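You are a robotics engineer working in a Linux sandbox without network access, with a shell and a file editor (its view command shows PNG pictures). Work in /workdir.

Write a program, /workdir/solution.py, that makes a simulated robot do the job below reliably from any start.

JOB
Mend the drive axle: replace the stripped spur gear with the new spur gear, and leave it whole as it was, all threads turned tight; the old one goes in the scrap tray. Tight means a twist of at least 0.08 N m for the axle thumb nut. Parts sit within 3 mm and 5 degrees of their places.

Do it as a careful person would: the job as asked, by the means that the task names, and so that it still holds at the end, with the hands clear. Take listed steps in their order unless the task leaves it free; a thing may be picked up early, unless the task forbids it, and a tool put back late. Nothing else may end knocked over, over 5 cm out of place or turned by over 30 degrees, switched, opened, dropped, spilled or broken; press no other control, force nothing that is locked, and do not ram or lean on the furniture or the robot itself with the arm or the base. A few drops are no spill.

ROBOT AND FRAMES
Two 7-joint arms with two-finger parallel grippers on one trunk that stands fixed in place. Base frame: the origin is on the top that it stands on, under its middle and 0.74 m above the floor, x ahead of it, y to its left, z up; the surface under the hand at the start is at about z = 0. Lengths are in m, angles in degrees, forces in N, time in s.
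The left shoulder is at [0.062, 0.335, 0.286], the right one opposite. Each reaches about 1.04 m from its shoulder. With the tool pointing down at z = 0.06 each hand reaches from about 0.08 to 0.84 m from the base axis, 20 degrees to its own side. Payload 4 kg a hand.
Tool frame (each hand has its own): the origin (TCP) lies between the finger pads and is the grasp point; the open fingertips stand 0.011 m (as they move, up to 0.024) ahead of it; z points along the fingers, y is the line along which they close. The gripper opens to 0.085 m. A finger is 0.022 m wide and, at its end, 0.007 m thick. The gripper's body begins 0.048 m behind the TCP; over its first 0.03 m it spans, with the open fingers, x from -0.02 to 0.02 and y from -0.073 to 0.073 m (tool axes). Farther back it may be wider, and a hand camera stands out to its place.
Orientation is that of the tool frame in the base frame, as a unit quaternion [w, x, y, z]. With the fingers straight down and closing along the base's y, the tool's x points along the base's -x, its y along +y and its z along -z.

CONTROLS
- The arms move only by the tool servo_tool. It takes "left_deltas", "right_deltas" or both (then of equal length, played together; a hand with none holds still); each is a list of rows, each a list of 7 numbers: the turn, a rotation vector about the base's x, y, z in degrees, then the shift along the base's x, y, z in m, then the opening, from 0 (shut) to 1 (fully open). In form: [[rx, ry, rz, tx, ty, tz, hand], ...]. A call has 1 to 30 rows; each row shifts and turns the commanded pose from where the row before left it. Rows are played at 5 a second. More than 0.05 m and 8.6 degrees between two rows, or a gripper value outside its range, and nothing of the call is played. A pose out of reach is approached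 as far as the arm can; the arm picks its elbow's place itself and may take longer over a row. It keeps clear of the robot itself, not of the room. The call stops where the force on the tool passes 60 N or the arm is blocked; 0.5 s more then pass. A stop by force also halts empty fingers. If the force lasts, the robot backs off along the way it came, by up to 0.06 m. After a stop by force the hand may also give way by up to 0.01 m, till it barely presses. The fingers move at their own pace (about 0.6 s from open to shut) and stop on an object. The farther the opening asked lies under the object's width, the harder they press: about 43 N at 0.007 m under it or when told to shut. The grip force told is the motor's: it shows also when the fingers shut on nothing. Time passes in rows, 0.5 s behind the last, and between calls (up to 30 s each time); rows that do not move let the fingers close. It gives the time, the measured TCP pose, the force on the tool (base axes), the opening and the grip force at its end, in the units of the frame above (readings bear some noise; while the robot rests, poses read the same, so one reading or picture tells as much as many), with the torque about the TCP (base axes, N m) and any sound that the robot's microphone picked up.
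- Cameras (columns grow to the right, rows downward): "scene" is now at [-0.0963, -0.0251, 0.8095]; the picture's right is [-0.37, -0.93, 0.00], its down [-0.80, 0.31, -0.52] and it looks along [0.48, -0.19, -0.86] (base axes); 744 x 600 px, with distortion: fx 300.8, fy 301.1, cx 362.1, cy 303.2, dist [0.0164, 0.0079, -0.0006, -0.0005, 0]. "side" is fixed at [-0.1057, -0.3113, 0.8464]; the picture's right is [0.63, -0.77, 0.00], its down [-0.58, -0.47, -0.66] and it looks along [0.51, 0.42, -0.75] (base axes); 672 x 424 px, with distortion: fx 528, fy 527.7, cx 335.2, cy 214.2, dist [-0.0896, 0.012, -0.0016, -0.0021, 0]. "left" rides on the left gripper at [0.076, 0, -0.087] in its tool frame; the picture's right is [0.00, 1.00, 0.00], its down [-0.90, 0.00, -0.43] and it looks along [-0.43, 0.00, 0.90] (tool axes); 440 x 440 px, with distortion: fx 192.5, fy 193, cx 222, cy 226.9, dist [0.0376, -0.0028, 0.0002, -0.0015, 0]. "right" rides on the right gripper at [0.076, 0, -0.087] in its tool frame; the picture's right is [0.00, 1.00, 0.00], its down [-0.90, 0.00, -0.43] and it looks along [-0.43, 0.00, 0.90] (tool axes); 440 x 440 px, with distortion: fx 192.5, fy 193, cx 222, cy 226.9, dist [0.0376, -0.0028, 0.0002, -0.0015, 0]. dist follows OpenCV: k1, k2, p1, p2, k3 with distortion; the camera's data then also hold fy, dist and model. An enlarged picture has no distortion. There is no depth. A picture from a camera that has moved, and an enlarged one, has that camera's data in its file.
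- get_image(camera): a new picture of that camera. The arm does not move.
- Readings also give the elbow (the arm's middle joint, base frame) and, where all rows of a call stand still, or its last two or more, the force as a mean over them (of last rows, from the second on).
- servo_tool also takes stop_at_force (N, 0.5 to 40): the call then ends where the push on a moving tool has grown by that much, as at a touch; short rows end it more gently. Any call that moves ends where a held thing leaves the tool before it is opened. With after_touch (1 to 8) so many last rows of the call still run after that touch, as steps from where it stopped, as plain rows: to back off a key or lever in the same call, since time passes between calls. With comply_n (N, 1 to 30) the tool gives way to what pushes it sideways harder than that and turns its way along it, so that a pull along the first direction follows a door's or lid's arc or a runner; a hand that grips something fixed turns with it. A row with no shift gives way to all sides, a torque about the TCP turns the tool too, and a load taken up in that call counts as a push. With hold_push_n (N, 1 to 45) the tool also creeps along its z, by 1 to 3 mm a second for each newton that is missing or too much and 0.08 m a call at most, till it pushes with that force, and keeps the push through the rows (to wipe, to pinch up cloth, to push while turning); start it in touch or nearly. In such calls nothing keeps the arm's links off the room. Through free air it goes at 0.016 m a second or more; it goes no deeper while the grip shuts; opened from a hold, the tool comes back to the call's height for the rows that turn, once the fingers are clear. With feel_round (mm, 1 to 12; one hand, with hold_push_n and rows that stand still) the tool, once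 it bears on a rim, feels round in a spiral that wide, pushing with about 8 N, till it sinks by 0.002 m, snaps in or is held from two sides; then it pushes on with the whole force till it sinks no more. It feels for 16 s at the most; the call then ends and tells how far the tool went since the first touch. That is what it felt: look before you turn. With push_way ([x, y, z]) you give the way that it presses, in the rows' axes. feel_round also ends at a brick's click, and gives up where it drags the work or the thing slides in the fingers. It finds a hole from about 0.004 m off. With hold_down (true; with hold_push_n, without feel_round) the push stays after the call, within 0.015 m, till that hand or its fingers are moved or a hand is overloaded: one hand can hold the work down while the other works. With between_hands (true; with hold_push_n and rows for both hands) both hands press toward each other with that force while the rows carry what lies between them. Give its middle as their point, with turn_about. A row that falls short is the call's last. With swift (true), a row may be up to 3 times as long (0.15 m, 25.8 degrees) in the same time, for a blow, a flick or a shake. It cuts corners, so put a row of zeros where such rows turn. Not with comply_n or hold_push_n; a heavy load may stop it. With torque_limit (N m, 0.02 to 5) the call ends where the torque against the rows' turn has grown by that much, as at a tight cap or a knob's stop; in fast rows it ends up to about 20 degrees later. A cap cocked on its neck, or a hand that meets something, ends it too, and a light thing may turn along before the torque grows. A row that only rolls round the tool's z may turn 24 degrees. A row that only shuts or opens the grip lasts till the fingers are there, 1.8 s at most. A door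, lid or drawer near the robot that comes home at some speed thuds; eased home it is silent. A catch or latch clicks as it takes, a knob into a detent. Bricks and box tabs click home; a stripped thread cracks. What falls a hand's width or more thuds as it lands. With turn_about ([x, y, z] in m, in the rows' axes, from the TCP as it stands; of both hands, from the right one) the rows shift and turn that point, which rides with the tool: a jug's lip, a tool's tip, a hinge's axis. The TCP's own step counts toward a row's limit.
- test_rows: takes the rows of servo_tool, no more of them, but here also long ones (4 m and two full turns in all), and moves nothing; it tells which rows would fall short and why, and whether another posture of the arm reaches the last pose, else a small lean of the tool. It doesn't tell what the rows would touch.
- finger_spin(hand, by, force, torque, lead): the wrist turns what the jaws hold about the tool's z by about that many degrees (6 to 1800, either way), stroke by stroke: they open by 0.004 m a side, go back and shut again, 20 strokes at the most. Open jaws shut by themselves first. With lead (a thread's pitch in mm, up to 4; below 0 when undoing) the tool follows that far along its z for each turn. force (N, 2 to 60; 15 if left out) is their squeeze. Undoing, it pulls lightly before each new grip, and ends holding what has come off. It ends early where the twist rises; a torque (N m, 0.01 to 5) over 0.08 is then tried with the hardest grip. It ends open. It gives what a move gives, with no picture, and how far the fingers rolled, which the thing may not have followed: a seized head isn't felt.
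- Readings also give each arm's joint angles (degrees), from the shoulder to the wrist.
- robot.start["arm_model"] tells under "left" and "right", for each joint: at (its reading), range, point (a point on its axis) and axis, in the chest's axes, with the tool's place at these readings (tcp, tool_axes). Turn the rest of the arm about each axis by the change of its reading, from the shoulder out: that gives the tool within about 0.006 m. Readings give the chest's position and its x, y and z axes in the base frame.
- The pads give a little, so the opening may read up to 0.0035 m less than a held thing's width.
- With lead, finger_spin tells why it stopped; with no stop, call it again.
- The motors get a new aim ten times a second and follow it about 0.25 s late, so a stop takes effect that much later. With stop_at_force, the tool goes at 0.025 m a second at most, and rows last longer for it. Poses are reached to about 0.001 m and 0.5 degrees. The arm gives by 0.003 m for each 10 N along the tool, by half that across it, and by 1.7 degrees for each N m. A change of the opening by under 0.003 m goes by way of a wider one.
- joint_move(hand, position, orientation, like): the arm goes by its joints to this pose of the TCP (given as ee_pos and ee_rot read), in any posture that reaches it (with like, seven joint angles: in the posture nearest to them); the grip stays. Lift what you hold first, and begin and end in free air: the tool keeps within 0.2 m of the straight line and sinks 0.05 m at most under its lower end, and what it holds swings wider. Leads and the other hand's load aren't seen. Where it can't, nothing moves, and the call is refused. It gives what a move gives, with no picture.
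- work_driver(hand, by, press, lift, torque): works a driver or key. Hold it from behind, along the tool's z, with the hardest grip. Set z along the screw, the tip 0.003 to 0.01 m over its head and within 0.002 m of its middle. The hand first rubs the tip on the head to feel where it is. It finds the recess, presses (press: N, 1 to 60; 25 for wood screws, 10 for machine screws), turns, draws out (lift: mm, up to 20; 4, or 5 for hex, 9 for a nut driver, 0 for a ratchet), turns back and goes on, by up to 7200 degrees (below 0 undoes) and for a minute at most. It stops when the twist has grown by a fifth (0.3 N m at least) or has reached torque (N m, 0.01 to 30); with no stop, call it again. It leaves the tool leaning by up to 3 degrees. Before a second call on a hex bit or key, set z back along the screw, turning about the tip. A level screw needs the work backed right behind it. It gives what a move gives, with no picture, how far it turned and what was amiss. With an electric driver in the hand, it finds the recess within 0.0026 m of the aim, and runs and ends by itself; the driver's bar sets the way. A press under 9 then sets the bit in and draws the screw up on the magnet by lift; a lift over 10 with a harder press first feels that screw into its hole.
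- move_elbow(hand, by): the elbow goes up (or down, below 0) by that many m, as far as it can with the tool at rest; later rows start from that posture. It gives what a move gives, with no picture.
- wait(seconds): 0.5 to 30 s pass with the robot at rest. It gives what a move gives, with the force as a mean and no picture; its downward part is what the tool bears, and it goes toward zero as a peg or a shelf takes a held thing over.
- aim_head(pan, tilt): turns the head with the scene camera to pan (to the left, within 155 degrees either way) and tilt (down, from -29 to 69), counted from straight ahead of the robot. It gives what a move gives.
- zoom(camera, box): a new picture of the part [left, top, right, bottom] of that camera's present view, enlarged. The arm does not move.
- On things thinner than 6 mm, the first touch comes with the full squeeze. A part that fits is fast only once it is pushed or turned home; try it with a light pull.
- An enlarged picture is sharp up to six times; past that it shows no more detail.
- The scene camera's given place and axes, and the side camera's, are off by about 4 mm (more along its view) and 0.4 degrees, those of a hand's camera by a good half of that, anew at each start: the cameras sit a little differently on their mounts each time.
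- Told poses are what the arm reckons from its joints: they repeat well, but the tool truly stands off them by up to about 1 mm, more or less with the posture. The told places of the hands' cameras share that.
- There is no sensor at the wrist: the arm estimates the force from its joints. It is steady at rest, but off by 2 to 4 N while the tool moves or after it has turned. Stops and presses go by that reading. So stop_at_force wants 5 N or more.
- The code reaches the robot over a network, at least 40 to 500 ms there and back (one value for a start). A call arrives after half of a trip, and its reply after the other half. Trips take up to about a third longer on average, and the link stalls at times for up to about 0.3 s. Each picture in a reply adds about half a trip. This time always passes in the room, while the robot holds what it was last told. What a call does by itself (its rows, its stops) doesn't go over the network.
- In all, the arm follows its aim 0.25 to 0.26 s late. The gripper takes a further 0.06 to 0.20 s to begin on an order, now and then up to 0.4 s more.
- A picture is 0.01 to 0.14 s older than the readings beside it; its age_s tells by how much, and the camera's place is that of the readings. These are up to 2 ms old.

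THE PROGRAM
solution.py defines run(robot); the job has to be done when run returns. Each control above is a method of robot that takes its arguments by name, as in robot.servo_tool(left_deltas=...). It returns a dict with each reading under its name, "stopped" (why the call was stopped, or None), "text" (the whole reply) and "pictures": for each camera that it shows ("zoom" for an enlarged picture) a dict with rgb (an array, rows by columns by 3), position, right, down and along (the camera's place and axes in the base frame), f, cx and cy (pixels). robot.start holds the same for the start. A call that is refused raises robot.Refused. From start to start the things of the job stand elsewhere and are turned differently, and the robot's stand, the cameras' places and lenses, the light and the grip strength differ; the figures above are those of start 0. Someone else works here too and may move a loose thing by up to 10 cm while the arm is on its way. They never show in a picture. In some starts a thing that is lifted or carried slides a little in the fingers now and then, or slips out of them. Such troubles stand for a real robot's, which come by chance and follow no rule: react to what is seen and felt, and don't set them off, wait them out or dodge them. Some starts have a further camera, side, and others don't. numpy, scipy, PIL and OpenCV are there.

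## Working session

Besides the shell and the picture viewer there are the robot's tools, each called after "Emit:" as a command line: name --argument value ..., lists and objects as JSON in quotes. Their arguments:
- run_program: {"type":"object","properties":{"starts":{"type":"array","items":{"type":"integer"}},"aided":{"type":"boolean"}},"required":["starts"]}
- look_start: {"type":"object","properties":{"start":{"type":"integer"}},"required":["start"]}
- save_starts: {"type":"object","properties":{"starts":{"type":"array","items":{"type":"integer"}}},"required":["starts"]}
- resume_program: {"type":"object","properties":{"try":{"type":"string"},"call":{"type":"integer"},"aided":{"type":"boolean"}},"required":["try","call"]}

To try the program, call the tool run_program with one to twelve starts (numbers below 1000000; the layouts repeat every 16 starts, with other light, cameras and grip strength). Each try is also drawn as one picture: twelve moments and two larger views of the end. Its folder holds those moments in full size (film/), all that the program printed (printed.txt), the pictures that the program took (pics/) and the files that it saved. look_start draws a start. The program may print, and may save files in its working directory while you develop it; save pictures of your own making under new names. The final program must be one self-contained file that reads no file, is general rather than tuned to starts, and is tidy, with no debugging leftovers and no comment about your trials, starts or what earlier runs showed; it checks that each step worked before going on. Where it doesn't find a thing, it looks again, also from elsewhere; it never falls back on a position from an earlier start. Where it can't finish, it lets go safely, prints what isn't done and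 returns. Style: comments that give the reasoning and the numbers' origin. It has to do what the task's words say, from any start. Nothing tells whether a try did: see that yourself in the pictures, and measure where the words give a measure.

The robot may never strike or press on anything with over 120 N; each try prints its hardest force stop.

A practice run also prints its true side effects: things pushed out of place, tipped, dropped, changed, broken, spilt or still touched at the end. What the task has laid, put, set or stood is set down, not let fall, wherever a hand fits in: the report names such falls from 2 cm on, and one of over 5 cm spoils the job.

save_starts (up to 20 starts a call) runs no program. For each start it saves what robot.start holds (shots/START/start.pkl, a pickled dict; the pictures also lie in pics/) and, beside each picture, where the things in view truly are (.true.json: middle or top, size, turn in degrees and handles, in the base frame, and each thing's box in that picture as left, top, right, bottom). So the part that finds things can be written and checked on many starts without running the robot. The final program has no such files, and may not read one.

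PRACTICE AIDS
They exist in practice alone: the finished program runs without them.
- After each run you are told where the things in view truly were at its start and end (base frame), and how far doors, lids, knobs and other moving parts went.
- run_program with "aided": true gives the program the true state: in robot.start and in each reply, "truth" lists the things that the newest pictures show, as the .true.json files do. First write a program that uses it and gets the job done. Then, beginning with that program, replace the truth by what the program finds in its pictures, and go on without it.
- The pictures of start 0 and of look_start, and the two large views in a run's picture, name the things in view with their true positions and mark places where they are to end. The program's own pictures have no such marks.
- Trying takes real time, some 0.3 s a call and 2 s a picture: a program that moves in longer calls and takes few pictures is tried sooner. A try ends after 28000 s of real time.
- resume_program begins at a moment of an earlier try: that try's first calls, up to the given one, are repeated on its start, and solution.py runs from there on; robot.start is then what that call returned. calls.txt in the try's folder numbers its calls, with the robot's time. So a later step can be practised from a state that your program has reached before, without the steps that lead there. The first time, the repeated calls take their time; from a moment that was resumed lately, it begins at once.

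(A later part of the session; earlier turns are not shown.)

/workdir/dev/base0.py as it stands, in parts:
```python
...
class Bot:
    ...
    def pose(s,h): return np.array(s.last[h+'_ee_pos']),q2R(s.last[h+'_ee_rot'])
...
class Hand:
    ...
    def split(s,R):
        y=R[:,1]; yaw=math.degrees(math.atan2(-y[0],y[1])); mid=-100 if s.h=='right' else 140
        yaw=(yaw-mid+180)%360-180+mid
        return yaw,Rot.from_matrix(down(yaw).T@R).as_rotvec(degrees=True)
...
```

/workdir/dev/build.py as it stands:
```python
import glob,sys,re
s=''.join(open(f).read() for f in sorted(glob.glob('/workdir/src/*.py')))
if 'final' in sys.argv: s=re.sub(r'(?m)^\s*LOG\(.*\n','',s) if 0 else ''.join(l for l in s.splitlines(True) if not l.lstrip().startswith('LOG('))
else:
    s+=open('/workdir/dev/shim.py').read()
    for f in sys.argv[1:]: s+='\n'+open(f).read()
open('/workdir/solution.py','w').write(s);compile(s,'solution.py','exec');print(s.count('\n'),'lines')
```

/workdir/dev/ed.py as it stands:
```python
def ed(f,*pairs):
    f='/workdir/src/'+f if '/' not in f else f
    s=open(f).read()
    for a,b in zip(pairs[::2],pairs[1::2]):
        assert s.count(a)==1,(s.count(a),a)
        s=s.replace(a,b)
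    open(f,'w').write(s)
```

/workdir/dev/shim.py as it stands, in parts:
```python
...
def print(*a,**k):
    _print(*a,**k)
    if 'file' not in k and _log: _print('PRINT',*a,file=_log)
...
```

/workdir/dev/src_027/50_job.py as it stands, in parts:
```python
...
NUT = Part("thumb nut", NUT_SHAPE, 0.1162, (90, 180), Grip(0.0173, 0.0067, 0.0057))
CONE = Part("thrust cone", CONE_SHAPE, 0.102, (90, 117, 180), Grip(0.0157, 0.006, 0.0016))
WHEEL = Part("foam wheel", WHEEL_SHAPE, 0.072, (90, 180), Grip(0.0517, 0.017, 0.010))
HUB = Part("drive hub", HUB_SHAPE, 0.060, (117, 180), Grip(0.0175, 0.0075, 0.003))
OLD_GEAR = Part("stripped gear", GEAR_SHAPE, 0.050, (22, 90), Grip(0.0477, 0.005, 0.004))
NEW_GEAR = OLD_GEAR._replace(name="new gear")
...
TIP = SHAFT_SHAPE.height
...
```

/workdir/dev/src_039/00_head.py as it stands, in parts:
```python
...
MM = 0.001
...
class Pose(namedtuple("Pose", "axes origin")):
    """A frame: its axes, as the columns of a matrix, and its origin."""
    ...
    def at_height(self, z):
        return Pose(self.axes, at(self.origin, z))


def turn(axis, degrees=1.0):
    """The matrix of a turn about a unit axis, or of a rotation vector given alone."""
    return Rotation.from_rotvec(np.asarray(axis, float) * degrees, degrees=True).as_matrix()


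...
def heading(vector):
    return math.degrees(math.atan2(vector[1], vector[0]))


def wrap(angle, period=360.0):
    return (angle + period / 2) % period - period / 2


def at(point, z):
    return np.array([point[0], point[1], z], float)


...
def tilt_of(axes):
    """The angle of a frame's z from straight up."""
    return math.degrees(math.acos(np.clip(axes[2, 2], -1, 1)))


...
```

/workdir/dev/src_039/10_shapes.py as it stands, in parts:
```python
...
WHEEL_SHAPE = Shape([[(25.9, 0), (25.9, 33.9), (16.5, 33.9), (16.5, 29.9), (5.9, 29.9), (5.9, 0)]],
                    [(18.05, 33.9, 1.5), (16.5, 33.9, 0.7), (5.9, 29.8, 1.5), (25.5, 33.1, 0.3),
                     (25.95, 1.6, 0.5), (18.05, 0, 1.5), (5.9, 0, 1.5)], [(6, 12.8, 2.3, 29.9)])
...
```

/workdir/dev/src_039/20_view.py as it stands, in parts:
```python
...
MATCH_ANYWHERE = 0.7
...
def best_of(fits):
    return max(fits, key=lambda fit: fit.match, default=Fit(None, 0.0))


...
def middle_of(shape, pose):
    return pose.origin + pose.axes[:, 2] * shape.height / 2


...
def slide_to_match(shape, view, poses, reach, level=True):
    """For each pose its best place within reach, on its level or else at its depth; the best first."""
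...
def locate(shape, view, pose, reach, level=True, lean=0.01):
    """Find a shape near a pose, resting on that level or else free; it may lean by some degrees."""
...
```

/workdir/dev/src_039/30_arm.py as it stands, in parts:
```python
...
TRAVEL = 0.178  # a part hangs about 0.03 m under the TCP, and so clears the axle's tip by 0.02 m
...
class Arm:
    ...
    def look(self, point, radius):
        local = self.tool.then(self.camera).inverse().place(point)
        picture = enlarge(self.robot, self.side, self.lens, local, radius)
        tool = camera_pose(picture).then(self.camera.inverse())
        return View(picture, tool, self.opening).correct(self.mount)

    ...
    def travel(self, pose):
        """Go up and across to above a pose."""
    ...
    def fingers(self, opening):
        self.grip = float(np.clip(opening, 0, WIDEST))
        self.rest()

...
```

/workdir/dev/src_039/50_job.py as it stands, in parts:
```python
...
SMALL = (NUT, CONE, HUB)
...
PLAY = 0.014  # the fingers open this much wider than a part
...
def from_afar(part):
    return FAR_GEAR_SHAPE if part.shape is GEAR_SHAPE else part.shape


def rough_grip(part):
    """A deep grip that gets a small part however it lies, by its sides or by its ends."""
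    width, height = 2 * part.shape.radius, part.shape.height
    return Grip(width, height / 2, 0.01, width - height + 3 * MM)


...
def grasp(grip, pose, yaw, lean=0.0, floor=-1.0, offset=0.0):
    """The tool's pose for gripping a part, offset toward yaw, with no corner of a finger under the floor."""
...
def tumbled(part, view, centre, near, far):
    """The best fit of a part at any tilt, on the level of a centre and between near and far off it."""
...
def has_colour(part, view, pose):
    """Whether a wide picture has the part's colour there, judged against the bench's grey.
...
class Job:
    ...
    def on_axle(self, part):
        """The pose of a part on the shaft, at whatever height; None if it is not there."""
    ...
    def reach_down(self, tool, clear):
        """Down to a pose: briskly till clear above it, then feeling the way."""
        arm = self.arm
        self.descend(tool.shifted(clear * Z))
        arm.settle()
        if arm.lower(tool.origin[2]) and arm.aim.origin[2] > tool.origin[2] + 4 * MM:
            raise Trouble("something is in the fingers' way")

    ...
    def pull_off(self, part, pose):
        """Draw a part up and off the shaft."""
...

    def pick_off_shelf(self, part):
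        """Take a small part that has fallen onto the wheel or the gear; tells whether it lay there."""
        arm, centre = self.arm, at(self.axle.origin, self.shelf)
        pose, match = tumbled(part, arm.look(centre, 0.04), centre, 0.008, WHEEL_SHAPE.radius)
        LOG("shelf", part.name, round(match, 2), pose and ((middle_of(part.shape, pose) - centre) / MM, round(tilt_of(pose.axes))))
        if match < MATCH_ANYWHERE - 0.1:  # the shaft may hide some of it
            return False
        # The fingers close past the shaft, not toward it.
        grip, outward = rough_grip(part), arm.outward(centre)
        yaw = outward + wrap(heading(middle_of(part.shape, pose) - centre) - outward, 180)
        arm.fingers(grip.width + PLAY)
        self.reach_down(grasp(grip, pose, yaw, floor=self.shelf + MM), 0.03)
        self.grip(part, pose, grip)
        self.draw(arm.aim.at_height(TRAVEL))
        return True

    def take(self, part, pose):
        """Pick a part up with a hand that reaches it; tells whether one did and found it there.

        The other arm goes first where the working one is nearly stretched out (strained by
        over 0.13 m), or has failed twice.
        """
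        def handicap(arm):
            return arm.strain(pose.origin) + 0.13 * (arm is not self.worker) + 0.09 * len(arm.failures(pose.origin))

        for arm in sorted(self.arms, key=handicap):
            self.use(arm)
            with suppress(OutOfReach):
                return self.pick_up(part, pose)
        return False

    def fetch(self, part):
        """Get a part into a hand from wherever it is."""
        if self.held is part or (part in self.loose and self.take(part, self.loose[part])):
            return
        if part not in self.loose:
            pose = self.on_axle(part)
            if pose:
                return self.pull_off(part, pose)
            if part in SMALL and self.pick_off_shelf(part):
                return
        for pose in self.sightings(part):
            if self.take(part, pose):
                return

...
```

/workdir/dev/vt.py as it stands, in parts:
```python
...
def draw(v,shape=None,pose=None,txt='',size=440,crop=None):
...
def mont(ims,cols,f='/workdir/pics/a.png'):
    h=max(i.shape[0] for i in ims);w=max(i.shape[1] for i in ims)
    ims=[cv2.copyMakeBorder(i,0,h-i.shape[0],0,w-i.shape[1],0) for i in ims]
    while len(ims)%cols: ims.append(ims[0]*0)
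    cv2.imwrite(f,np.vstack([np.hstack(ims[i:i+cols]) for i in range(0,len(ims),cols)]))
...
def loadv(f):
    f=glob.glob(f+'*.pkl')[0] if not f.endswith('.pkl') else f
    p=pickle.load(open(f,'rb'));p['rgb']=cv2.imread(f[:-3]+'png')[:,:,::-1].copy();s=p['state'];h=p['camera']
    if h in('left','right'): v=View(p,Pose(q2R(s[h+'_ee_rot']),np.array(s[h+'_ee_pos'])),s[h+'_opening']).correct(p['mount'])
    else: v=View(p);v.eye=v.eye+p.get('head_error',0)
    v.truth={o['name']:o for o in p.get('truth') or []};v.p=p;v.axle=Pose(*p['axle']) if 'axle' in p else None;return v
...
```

```bash
cd /workdir && cat > dev/t16.py <<'E'
exec(open('dev/vt.py').read())
ims=[]
for f,part in (('runs/040_start26/v183_',WHEEL),('runs/040_start26/v226_',WHEEL),('runs/040_start17/v239_',OLD_GEAR),('runs/040_start17/v282_',OLD_GEAR)):
    v=loadv(f);ax=v.axle
    t=time.time()
    # askew: any tilt, middle on the axle
    shape=from_afar(part)
    poses=[]
    for z in np.arange(part.seat,TIP+2*MM,4*MM):
        for tilt in range(0,46,9):
            for yaw in np.linspace(0,360,1+int(40*math.sin(math.radians(tilt))),endpoint=False):
                a=turn(Z,yaw)@turn(Y,tilt)
                poses.append(Pose(a,at(ax.origin,z+shape.height/2)-a[:,2]*shape.height/2))
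    r=slide_to_match(shape,v,poses,4*MM,False)
    fits=[locate(part.shape,v,p,3*MM,False,10) for p,_ in r[:6]]
    b=best_of(fits);print(len(poses),round(time.time()-t,1),[round(x.match,2) for x in fits],tilt_of(b.pose.axes),(middle_of(shape,b.pose)-ax.origin)/MM)
    ims.append(draw(v,part.shape,b.pose,f'{b.match:.2f}'))
mont(ims,4)
E
python dev/t16.py
```

```text
1395 19.0 [0.91, 0.91, 0.59, 0.91, 0.91, 0.91] 4.1166940584607605 [ 1.22  0.75 89.57]
1395 17.3 [0.9, 0.9, 0.9, 0.57, 0.9, 0.55] 4.087408536303152 [ 1.36  0.52 89.21]
1860 17.4 [0.62, 0.62, 0.61, 0.47, 0.48, 0.61] 43.07266036495861 [  0.01   0.4  128.9 ]
1860 17.4 [0.61, 0.61, 0.61, 0.49, 0.48, 0.49] 43.25977125744146 [  0.22   0.61 128.7 ]
```

View /workdir/pics/a.png

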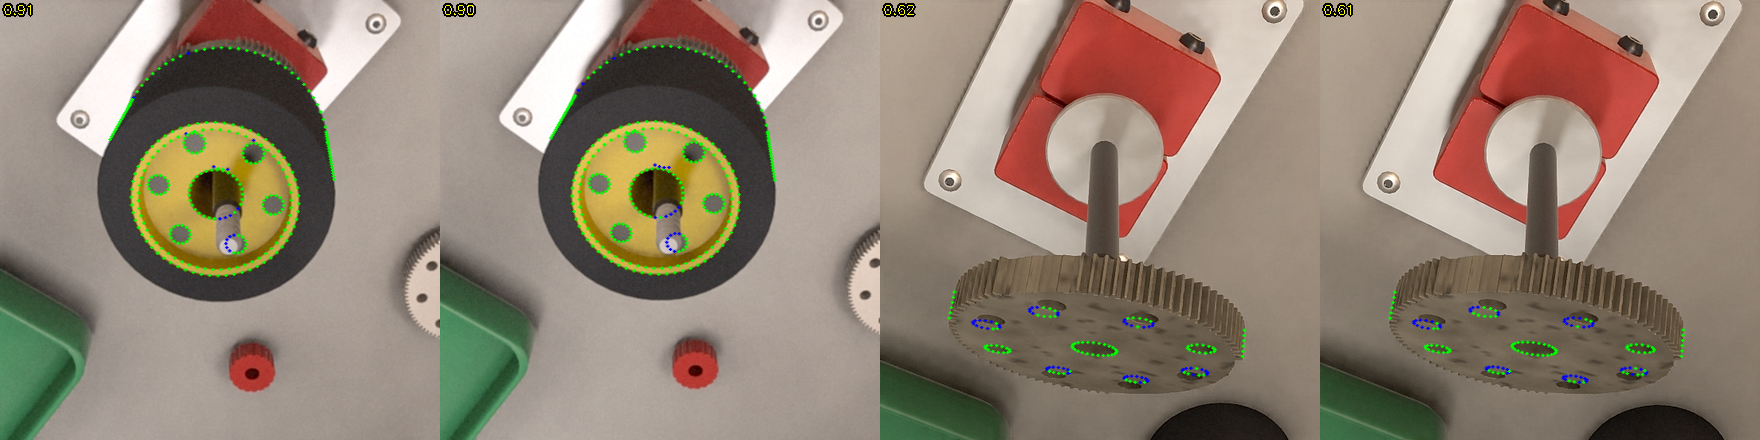

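```bash
cd /workdir && cat > dev/t17.py <<'E'
exec(open('dev/vt.py').read())
import os
from multiprocessing import Pool
P={p.name:p for p in (NUT,CONE,WHEEL,HUB,OLD_GEAR,NEW_GEAR)}
jobs=[]
for run in sorted(glob.glob('runs/0[234]*')):
    if not os.path.exists(run+'/log.txt'): continue
    last=None;seen={}
    for l in open(run+'/log.txt'):
        if ' zoom ' in l: last=int(l.split()[0][1:])
        elif l.startswith('on_axle'):
            name=' '.join(l.split()[1:3]);m=float(l.split()[3])
            if m<0.48 and name in P and seen.get(name,0)<1 and glob.glob(f'{run}/v{last:03d}_on_axle.png'):
                seen[name]=1;jobs.append((f'{run}/v{last:03d}_',name))
def f(j):
    cv2.setNumThreads(1)
    v=loadv(j[0]);part=P[j[1]];t=time.time()
    low=at(v.axle.origin,part.seat if part is WHEEL else TIP-part.shape.radius/2)
    pose,m=tumbled(part,v,low,0,0.008)
    return j,round(m,2),pose and round(tilt_of(pose.axes)),pose and ((middle_of(part.shape,pose)-v.axle.origin)/MM).round(),pose and has_colour(part,v,pose),round(time.time()-t)
print(len(jobs),os.cpu_count())
with Pool(4) as p:
    r=p.map(f,jobs)
for x in sorted(r,key=lambda x:(x[0][1],-x[1])): print(*x)
E
OMP_NUM_THREADS=1 python dev/t17.py
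```

```text
101 2
('runs/037_start28/v289_', 'drive hub') 0.3 142 [  8.  -1. 130.] False 3
('runs/037_start23/v356_', 'drive hub') 0.25 138 [ -2.  -4. 123.] False 3
('runs/031_start4/v234_', 'drive hub') 0.24 141 [ -1.  -3. 119.] False 3
('runs/031_start1/v293_', 'drive hub') 0.22 138 [ -1.  -4. 121.] False 3
('runs/031_start2/v147_', 'drive hub') 0.22 142 [  5.  -4. 129.] False 3
('runs/037_start21/v390_', 'drive hub') 0.21 143 [ -1.  -4. 122.] False 3
('runs/037_start3/v305_', 'drive hub') 0.21 141 [ -0.  -5. 123.] False 3
('runs/040_start11/v280_', 'drive hub') 0.21 104 [  4.   1. 123.] False 3
('runs/031_start23/v296_', 'drive hub') 0.2 103 [  4.  -0. 128.] False 3
('runs/026_start813821/v152_', 'drive hub') 0.17 119 [  6.  -0. 131.] False 3
('runs/040_start27/v184_', 'drive hub') 0.17 142 [ -2.  -3. 121.] False 1
('runs/031_start3/v150_', 'drive hub') 0.16 158 [  9.   6. 129.] False 3
('runs/040_start26/v183_', 'foam wheel') 0.91 4 [ 1.  1. 90.] True 12
('runs/031_start25/v142_', 'foam wheel') 0.4 99 [  7.   2. 107.] False 17
('runs/037_start25/v153_', 'foam wheel') 0.39 82 [  7.   3. 105.] False 18
('runs/040_start14/v452_', 'foam wheel') 0.37 119 [ 4.  4. 91.] False 17
('runs/040_start31/v168_', 'foam wheel') 0.37 99 [ 10.   3. 105.] False 16
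('runs/031_start14/v169_', 'foam wheel') 0.36 120 [ 5.  4. 93.] False 18
('runs/040_start2/v414_', 'foam wheel') 0.36 120 [  8.   1. 103.] False 17
('runs/037_start14/v159_', 'foam wheel') 0.35 119 [ 6.  3. 95.] False 18
('runs/037_start23/v135_', 'foam wheel') 0.34 72 [  5.   4. 108.] False 18
('runs/040_start16/v181_', 'foam wheel') 0.34 113 [ -0.  -1. 104.] False 18
('runs/037_start28/v367_', 'foam wheel') 0.33 110 [  8.   0. 101.] False 18
('runs/031_start23/v368_', 'foam wheel') 0.31 84 [  9.   2. 107.] False 18
('runs/031_start3/v365_', 'foam wheel') 0.28 121 [ -3.  -5. 105.] False 18
('runs/031_start0/v393_', 'foam wheel') 0.27 123 [  5.   2. 101.] False 17
('runs/040_start27/v399_', 'foam wheel') 0.25 125 [ 6.  3. 91.] False 18
('runs/037_start21/v313_', 'new gear') 0.43 90 [  9.  -8. 133.] True 17
('runs/040_start3/v324_', 'new gear') 0.32 89 [ -0.  -6. 141.] True 7
('runs/032_start3/v544_', 'new gear') 0.29 58 [  1.  -3. 130.] False 16
('runs/033_start0/v331_', 'new gear') 0.27 63 [  5.  -2. 132.] False 16
('runs/037_start23/v253_', 'new gear') 0.26 98 [-10.  -1. 131.] True 14
('runs/040_start16/v361_', 'new gear') 0.26 90 [ -0.  -3. 135.] True 15
('runs/031_start23/v219_', 'new gear') 0.24 100 [  6. -13. 146.] True 15
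('runs/040_start17/v239_', 'stripped gear') 0.89 40 [ -0.   1. 128.] True 15
('runs/040_start6/v215_', 'stripped gear') 0.42 89 [  5.  -4. 142.] True 10
('runs/040_start16/v279_', 'stripped gear') 0.4 90 [ 10.  -9. 137.] False 16
('runs/037_start2/v189_', 'stripped gear') 0.39 90 [  9. -12. 140.] True 15
('runs/040_start3/v247_', 'stripped gear') 0.32 90 [  1.  -7. 145.] False 11
('runs/040_start2/v230_', 'stripped gear') 0.31 79 [  2.  -1. 138.] True 17
('runs/040_start30/v233_', 'stripped gear') 0.3 81 [  5.  -3. 129.] True 7
('runs/031_start25/v250_', 'stripped gear') 0.29 89 [  8. -10. 133.] False 15
('runs/031_start0/v232_', 'stripped gear') 0.27 90 [  1.  -5. 139.] False 15
('runs/039_start2/v166_', 'stripped gear') 0.27 78 [  3.  -2. 138.] True 15
('runs/031_start21/v184_', 'stripped gear') 0.26 90 [ -1.  -3. 133.] False 15
('runs/035_start24/v141_', 'thrust cone') 0.45 95 [  7.  -5. 125.] False 2
('runs/033_start24/v129_', 'thrust cone') 0.44 95 [  7.  -5. 125.] False 2
('runs/035_start3/v125_', 'thrust cone') 0.44 142 [ 12. -10. 142.] False 2
('runs/031_start24/v101_', 'thrust cone') 0.42 119 [ -5.  -3. 122.] False 2
('runs/037_start24/v107_', 'thrust cone') 0.41 118 [ -4.  -3. 121.] False 2
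('runs/037_start3/v108_', 'thrust cone') 0.41 82 [  2.  -0. 131.] False 2
('runs/031_start4/v145_', 'thrust cone') 0.4 138 [  7.  -0. 130.] False 2
('runs/032_start0/v144_', 'thrust cone') 0.4 84 [  2.  -1. 133.] False 2
('runs/034_start24/v119_', 'thrust cone') 0.4 119 [ -4.  -3. 121.] False 2
('runs/034_start28/v127_', 'thrust cone') 0.4 82 [  3.  -7. 126.] False 2
('runs/036_start24/v134_', 'thrust cone') 0.4 119 [ -4.  -3. 122.] False 2
('runs/036_start3/v130_', 'thrust cone') 0.4 142 [ 12. -10. 141.] False 2
('runs/037_start21/v148_', 'thrust cone') 0.4 142 [ 12.  -9. 142.] True 2
('runs/040_start14/v113_', 'thrust cone') 0.4 118 [  6.  -0. 123.] False 2
('runs/031_start14/v103_', 'thrust cone') 0.39 136 [  3.  -1. 124.] False 2
('runs/032_start3/v130_', 'thrust cone') 0.39 141 [ 12. -10. 141.] False 2
('runs/033_start28/v133_', 'thrust cone') 0.39 121 [ -2.  -5. 125.] False 2
('runs/033_start6/v125_', 'thrust cone') 0.39 118 [  6.  -1. 124.] False 2
('runs/035_start28/v131_', 'thrust cone') 0.39 138 [ -3.  -4. 124.] False 2
('runs/037_start23/v531_', 'thrust cone') 0.39 58 [  2. -13. 137.] False 2
('runs/030_start22739/v084_', 'thrust cone') 0.38 81 [  1.   2. 130.] False 2
('runs/031_start3/v477_', 'thrust cone') 0.38 82 [  2.   1. 130.] False 2
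('runs/035_start0/v130_', 'thrust cone') 0.38 58 [  8.  -2. 135.] False 2
('runs/036_start28/v141_', 'thrust cone') 0.38 118 [  4.   4. 126.] False 2
('runs/037_start4/v102_', 'thrust cone') 0.38 138 [  6.  -2. 128.] False 2
('runs/040_start16/v110_', 'thrust cone') 0.38 61 [  8. -10. 141.] False 2
('runs/029_start22739/v083_', 'thrust cone') 0.37 81 [  2.  -0. 133.] False 2
('runs/031_start6/v112_', 'thrust cone') 0.37 118 [ -3.  -4. 122.] False 2
('runs/034_start0/v121_', 'thrust cone') 0.37 43 [ 11.  -9. 141.] False 2
('runs/036_start6/v127_', 'thrust cone') 0.37 119 [  5.  -3. 125.] False 2
('runs/040_start29/v349_', 'thrust cone') 0.36 57 [  7.  -1. 133.] False 1
('runs/031_start2/v369_', 'thrust cone') 0.35 81 [  6.  -7. 130.] False 2
('runs/040_start30/v108_', 'thrust cone') 0.34 43 [  3. -11. 138.] False 1
('runs/034_start3/v122_', 'thrust cone') 0.33 57 [  8.  -2. 134.] False 2
('runs/037_start6/v109_', 'thrust cone') 0.33 121 [  4.  -3. 126.] False 2
('runs/033_start0/v130_', 'thrust cone') 0.32 64 [ 10. -10. 141.] False 2
('runs/031_start4/v077_', 'thumb nut') 0.48 37 [  9.  -8. 138.] False 2
('runs/040_start17/v083_', 'thumb nut') 0.48 36 [  7.  -8. 135.] False 2
('runs/040_start26/v087_', 'thumb nut') 0.48 37 [  4.  -9. 135.] False 1
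('runs/040_start30/v479_', 'thumb nut') 0.48 39 [  5.  -6. 131.] False 2
('runs/037_start4/v543_', 'thumb nut') 0.46 35 [  8.  -9. 138.] False 2
('runs/040_start11/v442_', 'thumb nut') 0.46 36 [  7. -10. 136.] False 2
('runs/031_start0/v086_', 'thumb nut') 0.45 18 [  7.  -9. 135.] False 2
('runs/037_start21/v085_', 'thumb nut') 0.45 40 [  6.  -7. 138.] False 2
('runs/031_start6/v418_', 'thumb nut') 0.44 35 [  7. -10. 137.] False 2
('runs/036_start28/v329_', 'thumb nut') 0.44 119 [ -2.  -4. 129.] False 2
('runs/040_start3/v085_', 'thumb nut') 0.44 36 [  4. -10. 137.] False 1
('runs/031_start1/v446_', 'thumb nut') 0.41 33 [  3.  -7. 129.] False 2
('runs/036_start24/v328_', 'thumb nut') 0.41 119 [  0.  -7. 132.] False 2
('runs/033_start6/v219_', 'thumb nut') 0.4 52 [  1.  -7. 129.] False 2
('runs/032_start3/v359_', 'thumb nut') 0.38 120 [  5.  -2. 130.] False 2
('runs/033_start0/v238_', 'thumb nut') 0.38 47 [  2.  -6. 127.] False 2
('runs/036_start3/v492_', 'thumb nut') 0.38 55 [  1.  -4. 124.] False 2
('runs/034_start0/v245_', 'thumb nut') 0.37 52 [  1.  -3. 122.] False 2
('runs/035_start3/v218_', 'thumb nut') 0.37 50 [  2.  -8. 131.] False 2
('runs/035_start0/v224_', 'thumb nut') 0.36 59 [ -1.  -3. 121.] False 2
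```

```bash
cd /workdir && ls runs/040_start2 | grep -v "^v\|^state" ; for s in 2 16 30; do echo "--- $s"; awk '/===== lay/,/===== put on the new/' runs/040_start$s/log.txt | grep -v "zoom\|test\| rest " | cut -c1-130 | sed -n '8,60p'; done | head -120; grep -rh "dropped" runs/040_start2/*.txt | head
```

```text
calls.txt
film
film.png
log.txt
pics
printed.txt
solution.py
--- 2
  #209 move t 517.9 [ 277.8 -113.1   85.1] F [0.4, -1.4, -2.4] o 0.0621 g 0.0 j [ 35  37 -27 116   2  11  37] |  
  #210 settle t 519.2 [ 277.8 -113.1   85.5] F [0.7, -2.0, -2.3] o 0.0621 g 0.0 j [ 36  36 -26 116   3  12  37] |  
  #211 move t 521.2 [ 278.  -113.3   71.9] F [0.2, 0.3, 0.0] o 0.0621 g 0.1 j [ 37  38 -25 116   3  10  37] |  
  #212 settle t 522.5 [ 278.3 -113.5   72. ] F [0.3, -0.2, -0.7] o 0.0621 g 0.0 j [ 36  38 -26 116   3  10  37] |  
  #213 settle t 523.8 [ 278.4 -112.5   71.9] F [0.6, 0.2, -1.3] o 0.0621 g 0.1 j [ 36  38 -26 116   3  10  37] |  
  #214 settle t 525.1 [ 277.3 -112.4   71.9] F [-0.1, 0.1, -2.1] o 0.0621 g 0.1 j [ 36  38 -26 117   3   9  37] |  
  #216 move t 530.8 [ 277.7 -112.7  154.9] F [-2.0, 1.1, 0.1] o 0.048 g 40.7 j [ 32  28 -31 112   1  23  37] |  
      TRUE stripped spur gear [0.277, -0.12, 0.138] -90.0 1
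hold stripped gear 0.84 [-2.05  0.27 22.66] was [-1.93 -0.64 23.02] axis [23.64 -0.99] False
tray 0.92 [ 280. -234.    0.]
tray 0.92 [ 280. -234.    0.]
choose left [ 274. -229.   29.] 0.0 [(30, 24, 0.0)] 4
  #220 move t 536.5 [ 277.7 -112.1  177.6] F [-0.6, 0.4, 0.6] o 0.048 g 40.7 j [ 30  26 -33 110   0  27  37] |  
  #222 _move2 t 538.3 [ 276.6 -162.4  177.6] F [0.3, 1.8, 2.0] o 0.0536 g 0.1 j [ 64  25   0 107  -5  24  10] |  ['heard: thud']
DROPPED stripped gear [ -1. -42. 178.]
PRINT Trying again: the arm did not get there (probe stripped gear).
  #227 move t 543.7 [ 276.7 -120.3  177.9] F [2.6, 1.9, 2.6] o 0.0448 g 0.1 j [67 32  4 87 -3 61  2] |  
      TRUE stripped spur gear [0.278, -0.222, 0.009] 116.0 0
on_axle stripped gear 0.21 [-0.52  0.55 -4.  ] -1.92
  #232 move t 549.5 [ 276.8 -120.4  177.9] F [1.6, 1.9, 2.4] o 0.0848 g 0.0 j [67 32  4 87 -3 61  2] |  
  #233 move t 550.6 [ 276.7 -120.2  227.7] F [0.7, 1.5, 3.2] o 0.0848 g 0.0 j [67 29  4 82 -2 68  2] |  
  #234 take_posture t 554.6 [326.9 105.9 855.7] F [2.5, 0.0, 2.9] o 0.0848 g 0.1 j [ 46   0   6  15   0 105   2] |  
tray 0.84 [ 280. -234.    0.]
sighted stripped gear [ 279. -222.   -0.] 1
tray 0.84 [ 280. -234.    0.]
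  #237 take_posture t 563.8 [ 276.6 -119.7  227.3] F [0.6, 2.1, 2.7] o 0.0848 g 0.0 j [63 29 -2 82  1 68 -1] |  
  #238 move t 564.9 [ 277.7 -120.7  179.1] F [-0.3, 1.0, 3.0] o 0.0848 g 0.0 j [62 33 -3 86  2 62 -1] |  
choose left [ 279. -222.   27.] 0.0 [(-15, 0, 0.0)] 1
  #242 move t 568.0 [ 280.3 -223.2  178.4] F [-0.8, 2.6, 1.6] o 0.0755 g 0.1 j [66 46 -6 62  4 73 13] |  
  #243 move t 569.5 [ 280.4 -222.8   95.8] F [0.2, 1.7, 4.0] o 0.0755 g 0.0 j [65 50 -6 69  5 62 12] |  
pick stripped gear [(0.88, 0, -105), (0.39, 17, -114), (0.47, 18, -82), (0.46, 18, -82), (0.47, 18, -81), (0.32, 168, 93), (0.33, 
choose left [ 278. -222.   27.] 0.0 [(-15, 0, 0.0)] 1
  #248 move t 579.3 [ 278.8 -223.1   41.5] F [-1.0, 2.9, 3.5] o 0.0616 g 0.0 j [66 54 -6 71  5 55 12] |  
pick stripped gear [(0.88, 0, -91)]
  #251 move t 581.8 [ 278.8 -223.    41.6] F [-1.9, 2.4, 3.0] o 0.0616 g 0.1 j [66 54 -6 71  6 55 12] |  
  #252 settle t 583.1 [ 279.  -222.7   41. ] F [-2.0, 1.8, 3.0] o 0.0616 g 0.2 j [65 54 -6 72  5 54 12] |  
  #253 settle t 584.4 [ 278.6 -222.3   40.6] F [-3.1, 1.3, 3.8] o 0.0616 g 0.0 j [65 54 -6 72  5 54 12] |  
  #254 move t 586.5 [ 278.8 -222.2   27.1] F [3.9, 0.4, 0.7] o 0.0616 g 0.0 j [65 55 -6 72  6 53 12] |  
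  #256 move t 589.0 [ 278.6 -222.1   42.2] F [3.1, 0.6, -0.3] o 0.048 g 42.9 j [66 54 -6 72  6 54 11] |  
      TRUE stripped spur gear [0.279, -0.222, 0.024] 116.0 2
hold stripped gear 0.81 [-0.88  0.27 23.31] was [ 0.01  0.53 23.29] axis [0.24 1.73] False
tray 0.35 None
tray 0.35 None
  #260 move t 595.8 [ 278.2 -222.1  178.4] F [3.2, 1.0, -1.3] o 0.048 g 42.6 j [65 45 -7 64  5 72 12] |  
  #262 move t 597.2 [ 252.2 -163.4  220.1] F [4.1, -1.0, -0.3] o 0.048 g 42.3 j [67 34 -2 76  2 70 -1] |  
      TRUE stripped spur gear [0.252, -0.163, 0.202] 130.0 2
tray 0.91 [ 282. -236.    0.]
choose left [ 283. -237.   27.] 0.0 [(0, 0, 0.0)] 1
  #266 move t 600.5 [ 282.3 -236.4  178.5] F [4.5, -0.5, 0.3] o 0.048 g 42.8 j [67 47 -2 60  2 74 -1] |  
      TRUE stripped spur gear [0.283, -0.236, 0.16] 131.0 2
tray 0.8 [ 280. -234.    0.]
  #270 move t 604.5 [ 280.8 -233.9  178.1] F [3.6, 0.7, -2.0] o 0.048 g 42.4 j [68 46 -2 60  2 73 -1] |  
  #271 move t 606.2 [ 280.5 -234.1   63.8] F [4.8, -0.1, -0.2] o 0.048 g 43.0 j [67 53 -2 68  2 58 -1] |  
--- 16
  #258 move t 632.3 [376.1 -62.9  84.9] F [1.9, -1.9, 0.5] o 0.062 g 0.0 j [ 26  37 -23 113  -5  14  44] |  
  #259 settle t 633.8 [376.2 -62.9  85.4] F [1.1, -1.1, 0.6] o 0.062 g 0.0 j [ 26  37 -23 113  -5  14  44] |  
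  #260 move t 636.0 [375.3 -63.3  72.5] F [2.1, 1.2, 1.3] o 0.062 g 0.1 j [ 26  38 -23 114  -5  12  44] |  
  #261 settle t 637.5 [376.4 -62.4  71.9] F [1.8, 0.6, 2.0] o 0.062 g 0.0 j [ 26  38 -22 114  -5  11  44] |  
  #262 settle t 638.9 [375.4 -63.1  71.6] F [0.6, 1.6, -0.4] o 0.062 g 0.1 j [ 25  39 -24 114  -5  11  44] |  
  #263 settle t 640.4 [375.8 -62.7  72.1] F [0.7, -0.3, -0.1] o 0.062 g 0.1 j [ 26  38 -23 114  -5  11  44] |  
  #265 move t 646.3 [376.3 -62.5 155.3] F [-0.3, 1.6, 0.6] o 0.048 g 31.3 j [ 25  28 -24 110  -8  25  44] |  
      TRUE stripped spur gear [0.378, -0.069, 0.138] -90.0 1
hold stripped gear 0.81 [-2.43  0.02 23.21] was [-1.98 -0.01 23.04] axis [23.11  1.43] False
      TRUE stripped spur gear [0.377, -0.069, 0.138] -90.0 1
tray 0.88 [398.  92.   0.]
tray 0.88 [398.  92.   0.]
choose left [391.  93.  29.] 0.0 [(30, 24, 0.0)] 4
  #269 move t 653.0 [375.6 -63.1 178. ] F [2.6, 1.1, 0.2] o 0.048 g 31.9 j [ 25  26 -24 108  -8  29  43] |  
  #271 _move2 t 656.7 [391.5  93.2 177.9] F [0.2, 1.8, -0.4] o 0.054 g 0.1 j [ 76  14  34 126  15  24 -51] |  ['heard: thud']
DROPPED stripped gear [ 14. 163. 178.]
PRINT Trying again: the arm did not get there (probe stripped gear).
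  #276 move t 663.8 [375.9 -69.6 177.5] F [-1.1, 1.7, 0.2] o 0.0448 g 0.1 j [56 34  7 85 -4 62  3] |  
      TRUE stripped spur gear [0.397, 0.089, 0.009] -15.0 0
on_axle stripped gear 0.13 [ 0.08  0.17 55.14] 55.3
  #281 move t 670.6 [376.  -69.3 177.5] F [-1.8, 2.2, 0.4] o 0.0848 g 0.1 j [56 34  7 85 -4 62  3] |  
  #282 move t 671.9 [376.6 -69.6 227.7] F [-1.2, 2.6, -1.8] o 0.0848 g 0.0 j [56 31  6 80 -3 69  2] |  
  #283 take_posture t 676.3 [374.9 180.  855.5] F [-0.4, 2.3, -0.1] o 0.0848 g 0.1 j [ 29   0   4  15   0 105   2] |  
tray 0.82 [398.  92.   0.]
sighted stripped gear [400.  86.  -0.] 1
tray 0.82 [398.  92.   0.]
  #286 take_posture t 685.7 [376.6 -70.2 227.8] F [-0.4, 1.2, 1.0] o 0.0848 g 0.1 j [50 31 -2 80  1 69 -1] |  
  #287 move t 686.9 [377.3 -69.7 177.7] F [-2.3, 1.7, -0.9] o 0.0848 g 0.1 j [50 34 -2 84  1 62 -1] |  
choose left [400.  86.  27.] 0.0 [(0, 0, 0.0)] 1
  #291 move t 691.1 [400.6  85.8 178.4] F [-0.8, 1.4, -0.9] o 0.076 g 0.0 j [ 37  23   2 103  -2  54   2] |  
  #292 move t 692.8 [400.3  86.   95.1] F [-0.4, 1.5, -0.2] o 0.076 g 0.1 j [ 38  31   4 109  -3  40   3] |  
pick stripped gear [(0.89, 0, 144), (0.27, 22, 31), (0.39, 19, -35), (0.45, 19, 85), (0.36, 17, -37), (0.28, 160, -57), (0.25, 162
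choose left [397.  89.  27.] 0.0 [(0, 0, 0.0)] 1
  #297 move t 703.6 [398.1  88.4  40.7] F [-1.8, 2.3, -1.0] o 0.062 g 0.1 j [ 37  37   3 112  -4  31   4] |  
pick stripped gear [(0.87, 0, 152)]
  #300 move t 706.7 [398.5  88.3  40.8] F [-1.0, 1.8, 0.1] o 0.062 g 0.1 j [ 37  37   3 112  -4  31   4] |  
  #301 settle t 708.1 [397.2  88.5  41. ] F [-0.3, 1.5, -0.7] o 0.062 g 0.0 j [ 37  37   3 112  -4  31   4] |  
  #302 settle t 709.6 [397.2  89.3  40.8] F [0.0, 2.1, -1.9] o 0.062 g 0.0 j [ 38  37   3 112  -3  31   3] |  
  #303 settle t 711.0 [397.3  88.3  41. ] F [-0.8, 0.7, -1.0] o 0.062 g 0.1 j [ 38  37   3 112  -3  30   3] |  
  #304 move t 713.3 [397.3  88.3  26.6] F [-0.7, 1.6, 2.2] o 0.062 g 0.0 j [ 38  39   3 113  -4  28   3] |  
  #306 move t 716.0 [397.7  88.8  42.4] F [-2.0, -0.4, -0.7] o 0.048 g 32.4 j [ 38  37   3 112  -3  30   3] |  
      TRUE stripped spur gear [0.397, 0.089, 0.024] -15.0 1
hold stripped gear 0.9 [-0.6  -0.03 23.06] was [-0.3  -0.34 22.8 ] axis [ 0.17 -0.71] False
tray 0.35 None
tray 0.35 None
  #310 move t 723.3 [396.8  88.7 179.1] F [0.4, 0.8, -0.6] o 0.048 g 31.4 j [ 38  22   3 104  -2  53   2] |  
  #312 move t 725.1 [335.2 135.9 220.2] F [-0.9, 2.1, -0.6] o 0.048 g 31.9 j [ 38  10   3 113   0  57   1] |  
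      TRUE stripped spur gear [0.336, 0.136, 0.202] -15.0 1
tray 0.89 [398.  96.   0.]
choose left [398.  96.  27.] 0.0 [(0, 0, 0.0)] 1
  #316 move t 729.2 [399.1  95.3 177.9] F [-0.2, 0.9, 0.9] o 0.048 g 32.0 j [ 37  22   3 105  -2  53   2] |  
      TRUE stripped spur gear [0.399, 0.096, 0.16] -14.0 1
tray 0.82 [396.  96.   0.]
--- 30
  #214 move t 604.5 [176.8  -1.9  84.5] F [-0.7, -0.5, -1.3] o 0.0619 g 0.0 j [66 41 -6 99  4 65 -4] |  
  #215 settle t 606.2 [178.1  -1.   86.4] F [0.6, -1.0, 0.1] o 0.0619 g 0.1 j [66 40 -6 99  4 65 -4] |  
  #216 settle t 607.8 [177.2  -1.3  85.6] F [0.0, -2.6, -0.7] o 0.0619 g 0.1 j [66 41 -6 99  4 65 -4] |  
  #217 move t 610.3 [177.1  -1.3  72. ] F [-2.2, 2.7, -0.1] o 0.0619 g 0.0 j [66 42 -6 99  4 63 -4] |  
  #219 move t 616.5 [177.2  -1.2 155.6] F [3.0, -2.2, -2.3] o 0.048 g 36.0 j [66 34 -7 95  3 75 -3] |  
      TRUE stripped spur gear [0.175, 0.005, 0.139] -45.0 1
hold stripped gear 0.86 [ 1.19  0.57 24.14] was [ 2.19 -0.18 22.69] axis [-23.05   1.  ] False
tray 0.93 [124. -84.   0.]
tray 0.93 [124. -84.   0.]
choose left [126. -93.  29.] 0.0 [(0, -24, 0.0)] 1
  #223 move t 623.7 [177.   -0.8 178.5] F [0.8, -1.8, -0.1] o 0.048 g 36.3 j [66 32 -8 94  3 78 -3] |  
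```

```bash
cd /workdir && cat > /tmp/e.py <<'E'
exec(open('/workdir/dev/ed.py').read())
s=open('/workdir/src/50_job.py').read()
a=s.index('    def pick_off_shelf');b=s.index('    def take(self, part, pose)')
new='''    def pick_stranded(self, part, level, near, far):
        """Take a part that has fallen onto the axle and rests on this level; tells whether it did."""
        arm, centre = self.arm, at(self.axle.origin, level)
        view = arm.look(centre + part.shape.height / 2 * Z, 0.04)
        pose, match = tumbled(part, view, centre, near, far)
        LOG("shelf", part.name, level, round(match, 2), pose and ((middle_of(part.shape, pose) - centre) / MM, round(tilt_of(pose.axes))))
        if match < MATCH_ANYWHERE - 0.1:  # the shaft may hide some of it
            return False
        if part is WHEEL:
            self.pull_off(part, pose)
            return True
        # Beside the shaft the fingers close past it; on it, they close across the part's tilt.
        way = middle_of(part.shape, pose) - centre if near else pose.axes[:, 2]
        grip, outward = rough_grip(part), arm.outward(centre)
        tool = grasp(grip, pose, outward + wrap(heading(way) - outward, 180), floor=self.shelf + MM)
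        arm.travel(tool)
        arm.fingers(grip.width + PLAY)
        self.reach_down(tool, 0.03)
        self.grip(part, pose, grip)
        self.draw(arm.aim.at_height(TRAVEL))
        return True

    def take_from_axle(self, part):
        """Take a part off the axle, wherever on it the part is; tells whether it was there.

        After a slip the wheel, with its wide bore, may lean on the hub.  The others may hang on
        the shaft's tip, and the small ones may also lie beside the shaft, on the wheel or the gear.
        """
        pose = self.on_axle(part)
        if pose:
            self.pull_off(part, pose)
            return True
        level = part.seat if part is WHEEL else TIP - part.shape.radius / 2
        return (self.pick_stranded(part, level, 0, 0.008)
                or (part in SMALL and self.pick_stranded(part, self.shelf, 0.008, WHEEL_SHAPE.radius)))

'''
open('/workdir/src/50_job.py','w').write(s[:a]+new+s[b:])
ed('50_job.py','''        if self.held is part or (part in self.loose and self.take(part, self.loose[part])):
            return
        if part not in self.loose:
            pose = self.on_axle(part)
            if pose:
                return self.pull_off(part, pose)
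            if part in SMALL and self.pick_off_shelf(part):
                return
''','''        if self.held is part:
            return
        if self.take(part, self.loose[part]) if part in self.loose else self.take_from_axle(part):
            return
''','"""A deep grip that gets a small part however','"""A deep grip that gets a part however')
E
python /tmp/e.py; ls runs/040_start26/state* runs/040_start17/state*; sed -n 200,215p runs/040_start26/log.txt | cut -c1-120; sed -n 264,277p runs/040_start17/log.txt | cut -c1-120; sed -n 175,184p runs/040_start26/calls.txt | cut -c1-100;  sed -n 230,240p runs/040_start17/calls.txt | cut -c1-100
```

```text
runs/040_start17/state01_call24.py
runs/040_start17/state02_call24.py
runs/040_start17/state03_call125.py
runs/040_start17/state04_call150.py
runs/040_start17/state05_call177.py
runs/040_start17/state06_call201.py
runs/040_start17/state07_call755.py
runs/040_start26/state01_call24.py
runs/040_start26/state02_call24.py
runs/040_start26/state03_call126.py
runs/040_start26/state04_call155.py
runs/040_start26/state05_call508.py
  #169 settle t 430.5 [378.4 -69.7 100.3] F [-0.3, -0.2, -1.9] o 0.0663 g 0.0 j [48 40 -6 90  4 51 -3] |  
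  #170 settle t 431.7 [378.3 -69.7 100.3] F [-0.5, 0.0, -1.5] o 0.0663 g 0.0 j [48 40 -6 90  4 51 -3] |  
  #171 rest t 433.1 [377.7 -70.   99.9] F [0.4, -0.5, -1.7] o 0.0521 g 36.9 j [48 40 -6 90  4 50 -4] |  
  #172 move t 434.2 [378.  -69.9 110.6] F [-1.3, 0.2, 0.5] o 0.0521 g 36.5 j [48 39 -6 89  4 52 -3] |  
  #173 stir t 440.2 [378.3 -70.2 109.6] F [0.0, -1.1, 1.3] o 0.0521 g 37.1 j [48 39 -6 89  4 52 -3] |  
  #174 _move2 t 443.4 [377.8 -70.3 161.3] F [-1.5, 0.5, 0.3] o 0.0587 g 0.0 j [48 35 -6 86  4 59 -3] |  
DROPPED foam wheel [ -0.  -0. 161.]
  #175 rest t 444.7 [377.7 -70.3 161.1] F [-1.4, 0.8, 0.0] o 0.0419 g 0.1 j [48 35 -6 86  4 59 -3] |  
PRINT Trying again: the arm did not get there (probe foam wheel).
  #176 rest t 445.7 [377.7 -70.3 161.1] F [-1.2, 1.1, 0.2] o 0.0419 g 0.1 j [48 35 -6 86  4 59 -3] |  
  #177 rest t 447.0 [377.7 -70.4 161.1] F [-1.5, 1.0, 1.1] o 0.0488 g 0.0 j [48 35 -6 86  4 59 -3] |  
  #178 move t 447.8 [377.7 -70.1 178.3] F [0.6, 1.3, -1.0] o 0.0488 g 0.1 j [48 34 -6 84  4 62 -3] |  
  #180 move t 448.8 [377.9 -70.3 178. ] F [0.4, 1.5, -1.3] o 0.0488 g 0.1 j [48 34 -6 84  4 62 -3] |  
  #181 rest t 450.2 [378.2 -69.4 178.2] F [0.4, 0.5, -0.9] o 0.0851 g 0.0 j [47 34 -6 84  4 62 -3] |  
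  #182 rest t 451.2 [378.2 -69.3 178.1] F [0.4, 0.6, -0.7] o 0.0851 g 0.0 j [47 34 -6 84  4 62 -3] |  
  #183 zoom left on_axle
      TRUE stripped spur gear [0.277, -0.069, 0.139] -90.0 1
tray 0.93 [302.  96.   0.]
tray 0.93 [302.  96.   0.]
choose left [308.  92.  29.] 0.0 [(0, -24, 0.0)] 1
  #231 _move2 t 492.5 [280.8 -75.8 178.8] F [-0.2, -1.6, -3.0] o 0.0535 g 0.0 j [58 45 -7 68  4 91 -3] |  
DROPPED stripped gear [  4.  -6. 179.]
  #232 rest t 493.7 [280.8 -75.8 178.7] F [0.3, -1.9, -1.4] o 0.0376 g 0.1 j [58 45 -7 68  4 91 -3] |  
PRINT Trying again: the arm did not get there (probe stripped gear).
  #233 rest t 494.7 [280.8 -75.8 178.7] F [0.5, -1.3, -1.5] o 0.0376 g 0.2 j [58 45 -7 68  4 91 -3] |  
  #234 rest t 495.9 [280.8 -75.8 178.7] F [0.0, -1.8, -1.8] o 0.0449 g 0.2 j [58 45 -7 68  4 91 -3] |  
  #236 move t 497.3 [277.4 -69.1 178.3] F [0.2, -1.2, -1.9] o 0.0449 g 0.1 j [55 28 -9 96  5 57 -4] |  
  #237 rest t 498.7 [277.4 -69.4 177.8] F [-0.2, -0.6, -1.8] o 0.0848 g 0.2 j [55 28 -9 96  5 57 -4] |  
  #238 rest t 499.6 [277.3 -69.4 177.8] F [-0.5, -0.6, -1.5] o 0.0848 g 0.0 j [55 28 -9 96  5 57 -4] |  
  #239 zoom left on_axle
175 444.7 s servo_tool
176 445.7 s servo_tool
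177 447.0 s servo_tool
178 447.8 s servo_tool
179 447.9 s test_rows
180 448.8 s servo_tool
181 450.2 s servo_tool
182 451.2 s servo_tool
183 451.4 s zoom
184 454.2 s test_rows
230 491.4 s test_rows
231 492.5 s servo_tool
232 493.7 s servo_tool
233 494.7 s servo_tool
234 495.9 s servo_tool
235 495.9 s test_rows
236 497.3 s servo_tool
237 498.7 s servo_tool
238 499.6 s servo_tool
239 499.7 s zoom
240 501.9 s test_rows
```

```bash
cd /workdir && python dev/build.py runs/040_start26/state04_call155.py
```

```text
1819 lines
```

Emit:
resume_program --try "040_start26" --call 178 --aided true

```text
start 26: the program ran to its end; ended at 1087 s after 374 calls; force stops 0; side effects: none; picture: runs/041_start26/film.png
truly, at the start (base frame, m): new spur gear middle [0.256, -0.064, 0.005], turned -128.0 degrees; foam wheel middle [0.377, -0.07, 0.089], turned -90.0 degrees; thrust cone middle [0.377, -0.07, 0.109], turned -90.0 degrees; axle thumb nut middle [0.377, -0.07, 0.122], turned -90.0 degrees; stripped spur gear middle [0.377, -0.07, 0.055], turned -90.0 degrees; scrap top [0.397, 0.095, 0.004], turned -87.0 degrees; scrap tray middle [0.397, 0.095, 0.013], turned -87.0 degrees; drive axle leaflet middle [0.604, -0.051, 0.133], turned -82.0 degrees; upper wishbone middle [0.38, 0.296, 0.004], turned -94.0 degrees; lower wishbone middle [0.293, 0.326, 0.023], turned -87.0 degrees
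truly, at the end (base frame, m): new spur gear middle [0.377, -0.07, 0.055], turned -135.0 degrees; foam wheel middle [0.377, -0.071, 0.089], turned -90.0 degrees; thrust cone middle [0.377, -0.07, 0.109], turned -25.0 degrees; axle thumb nut middle [0.377, -0.07, 0.122], turned 154.0 degrees; stripped spur gear middle [0.395, 0.096, 0.009], turned -133.0 degrees; scrap top [0.397, 0.095, 0.004], turned -87.0 degrees; scrap tray middle [0.397, 0.095, 0.013], turned -87.0 degrees; upper wishbone middle [0.38, 0.296, 0.004], turned -94.0 degrees; lower wishbone middle [0.293, 0.326, 0.023], turned -87.0 degrees; cross brace middle [0.462, 0.32, 0.004], turned -85.0 degrees; right steering block middle [0.378, 0.386, 0.009], turned -95.0 degrees; drive axle leaflet middle [0.604, -0.051, 0.133], turned -82.0 degrees; riser block middle [0.292, 0.41, 0.004], turned -86.0 degrees; bumper plate middle [0.514, 0.355, 0.004], turned -93.0 degrees; thumb nut middle [0.277, 0.465, 0.006], turned -90.0 degrees
The axle is mended and the stripped gear lies in the scrap tray.
```

```bash
cd /workdir && grep "shelf\|on_axle \|PRINT" runs/041_start26/log.txt | head -5; python dev/build.py runs/040_start17/state06_call201.py
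```

```text
on_axle foam wheel 0.96 [-0.38  0.43 -0.05] 1.14
on_axle drive hub 0.73 [ 0.22  0.06 -0.03] -0.26
on_axle stripped gear 0.84 [-0.02 -0.22 -0.63] -1.05
on_axle new gear 0.86 [-0.36 -0.19 -0.72] -0.48
on_axle drive hub 0.8 [-0.14 -0.11 -0.13] -0.11
1819 lines
```

Emit:
resume_program --try "040_start17" --call 236 --aided true

```text
start 17: the program ran to its end; ended at 608 s after 77 calls; force stops 0; side effects: none; picture: runs/042_start17/film.png
truly, at the start (base frame, m): new spur gear middle [0.275, -0.211, 0.005], turned 56.0 degrees; drive hub middle [0.277, -0.07, 0.07], turned -90.0 degrees; foam wheel middle [0.277, -0.07, 0.089], turned -90.0 degrees; thrust cone middle [0.277, -0.07, 0.109], turned -90.0 degrees; axle thumb nut middle [0.277, -0.07, 0.122], turned -90.0 degrees; stripped spur gear middle [0.277, -0.07, 0.055], turned -90.0 degrees; scrap top [0.297, 0.095, 0.004], turned -87.0 degrees; drive axle leaflet middle [0.512, -0.142, 0.133], turned -86.0 degrees; scrap tray middle [0.297, 0.095, 0.013], turned -87.0 degrees
truly, at the end (base frame, m): new spur gear middle [0.118, -0.191, 0.005], turned 161.0 degrees; drive hub middle [0.193, -0.156, 0.01], turned -104.0 degrees; foam wheel middle [0.181, 0.026, 0.017], turned -97.0 degrees; thrust cone middle [0.163, -0.092, 0.007], turned -105.0 degrees; axle thumb nut middle [0.061, -0.137, 0.006], turned 135.0 degrees; stripped spur gear middle [0.292, 0.092, 0.009], turned 0.0 degrees; scrap top [0.297, 0.095, 0.004], turned -87.0 degrees; scrap tray middle [0.297, 0.095, 0.013], turned -87.0 degrees; drive axle leaflet middle [0.512, -0.142, 0.133], turned -86.0 degrees
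Stopped: <<run_path>.Shape object at 0x7fcaf0fd3bb0>. Not done: put on the new gear; put on the drive hub; put on the foam wheel; put on the thrust cone; put on the thumb nut; see that the stripped gear is still in the tray.
```

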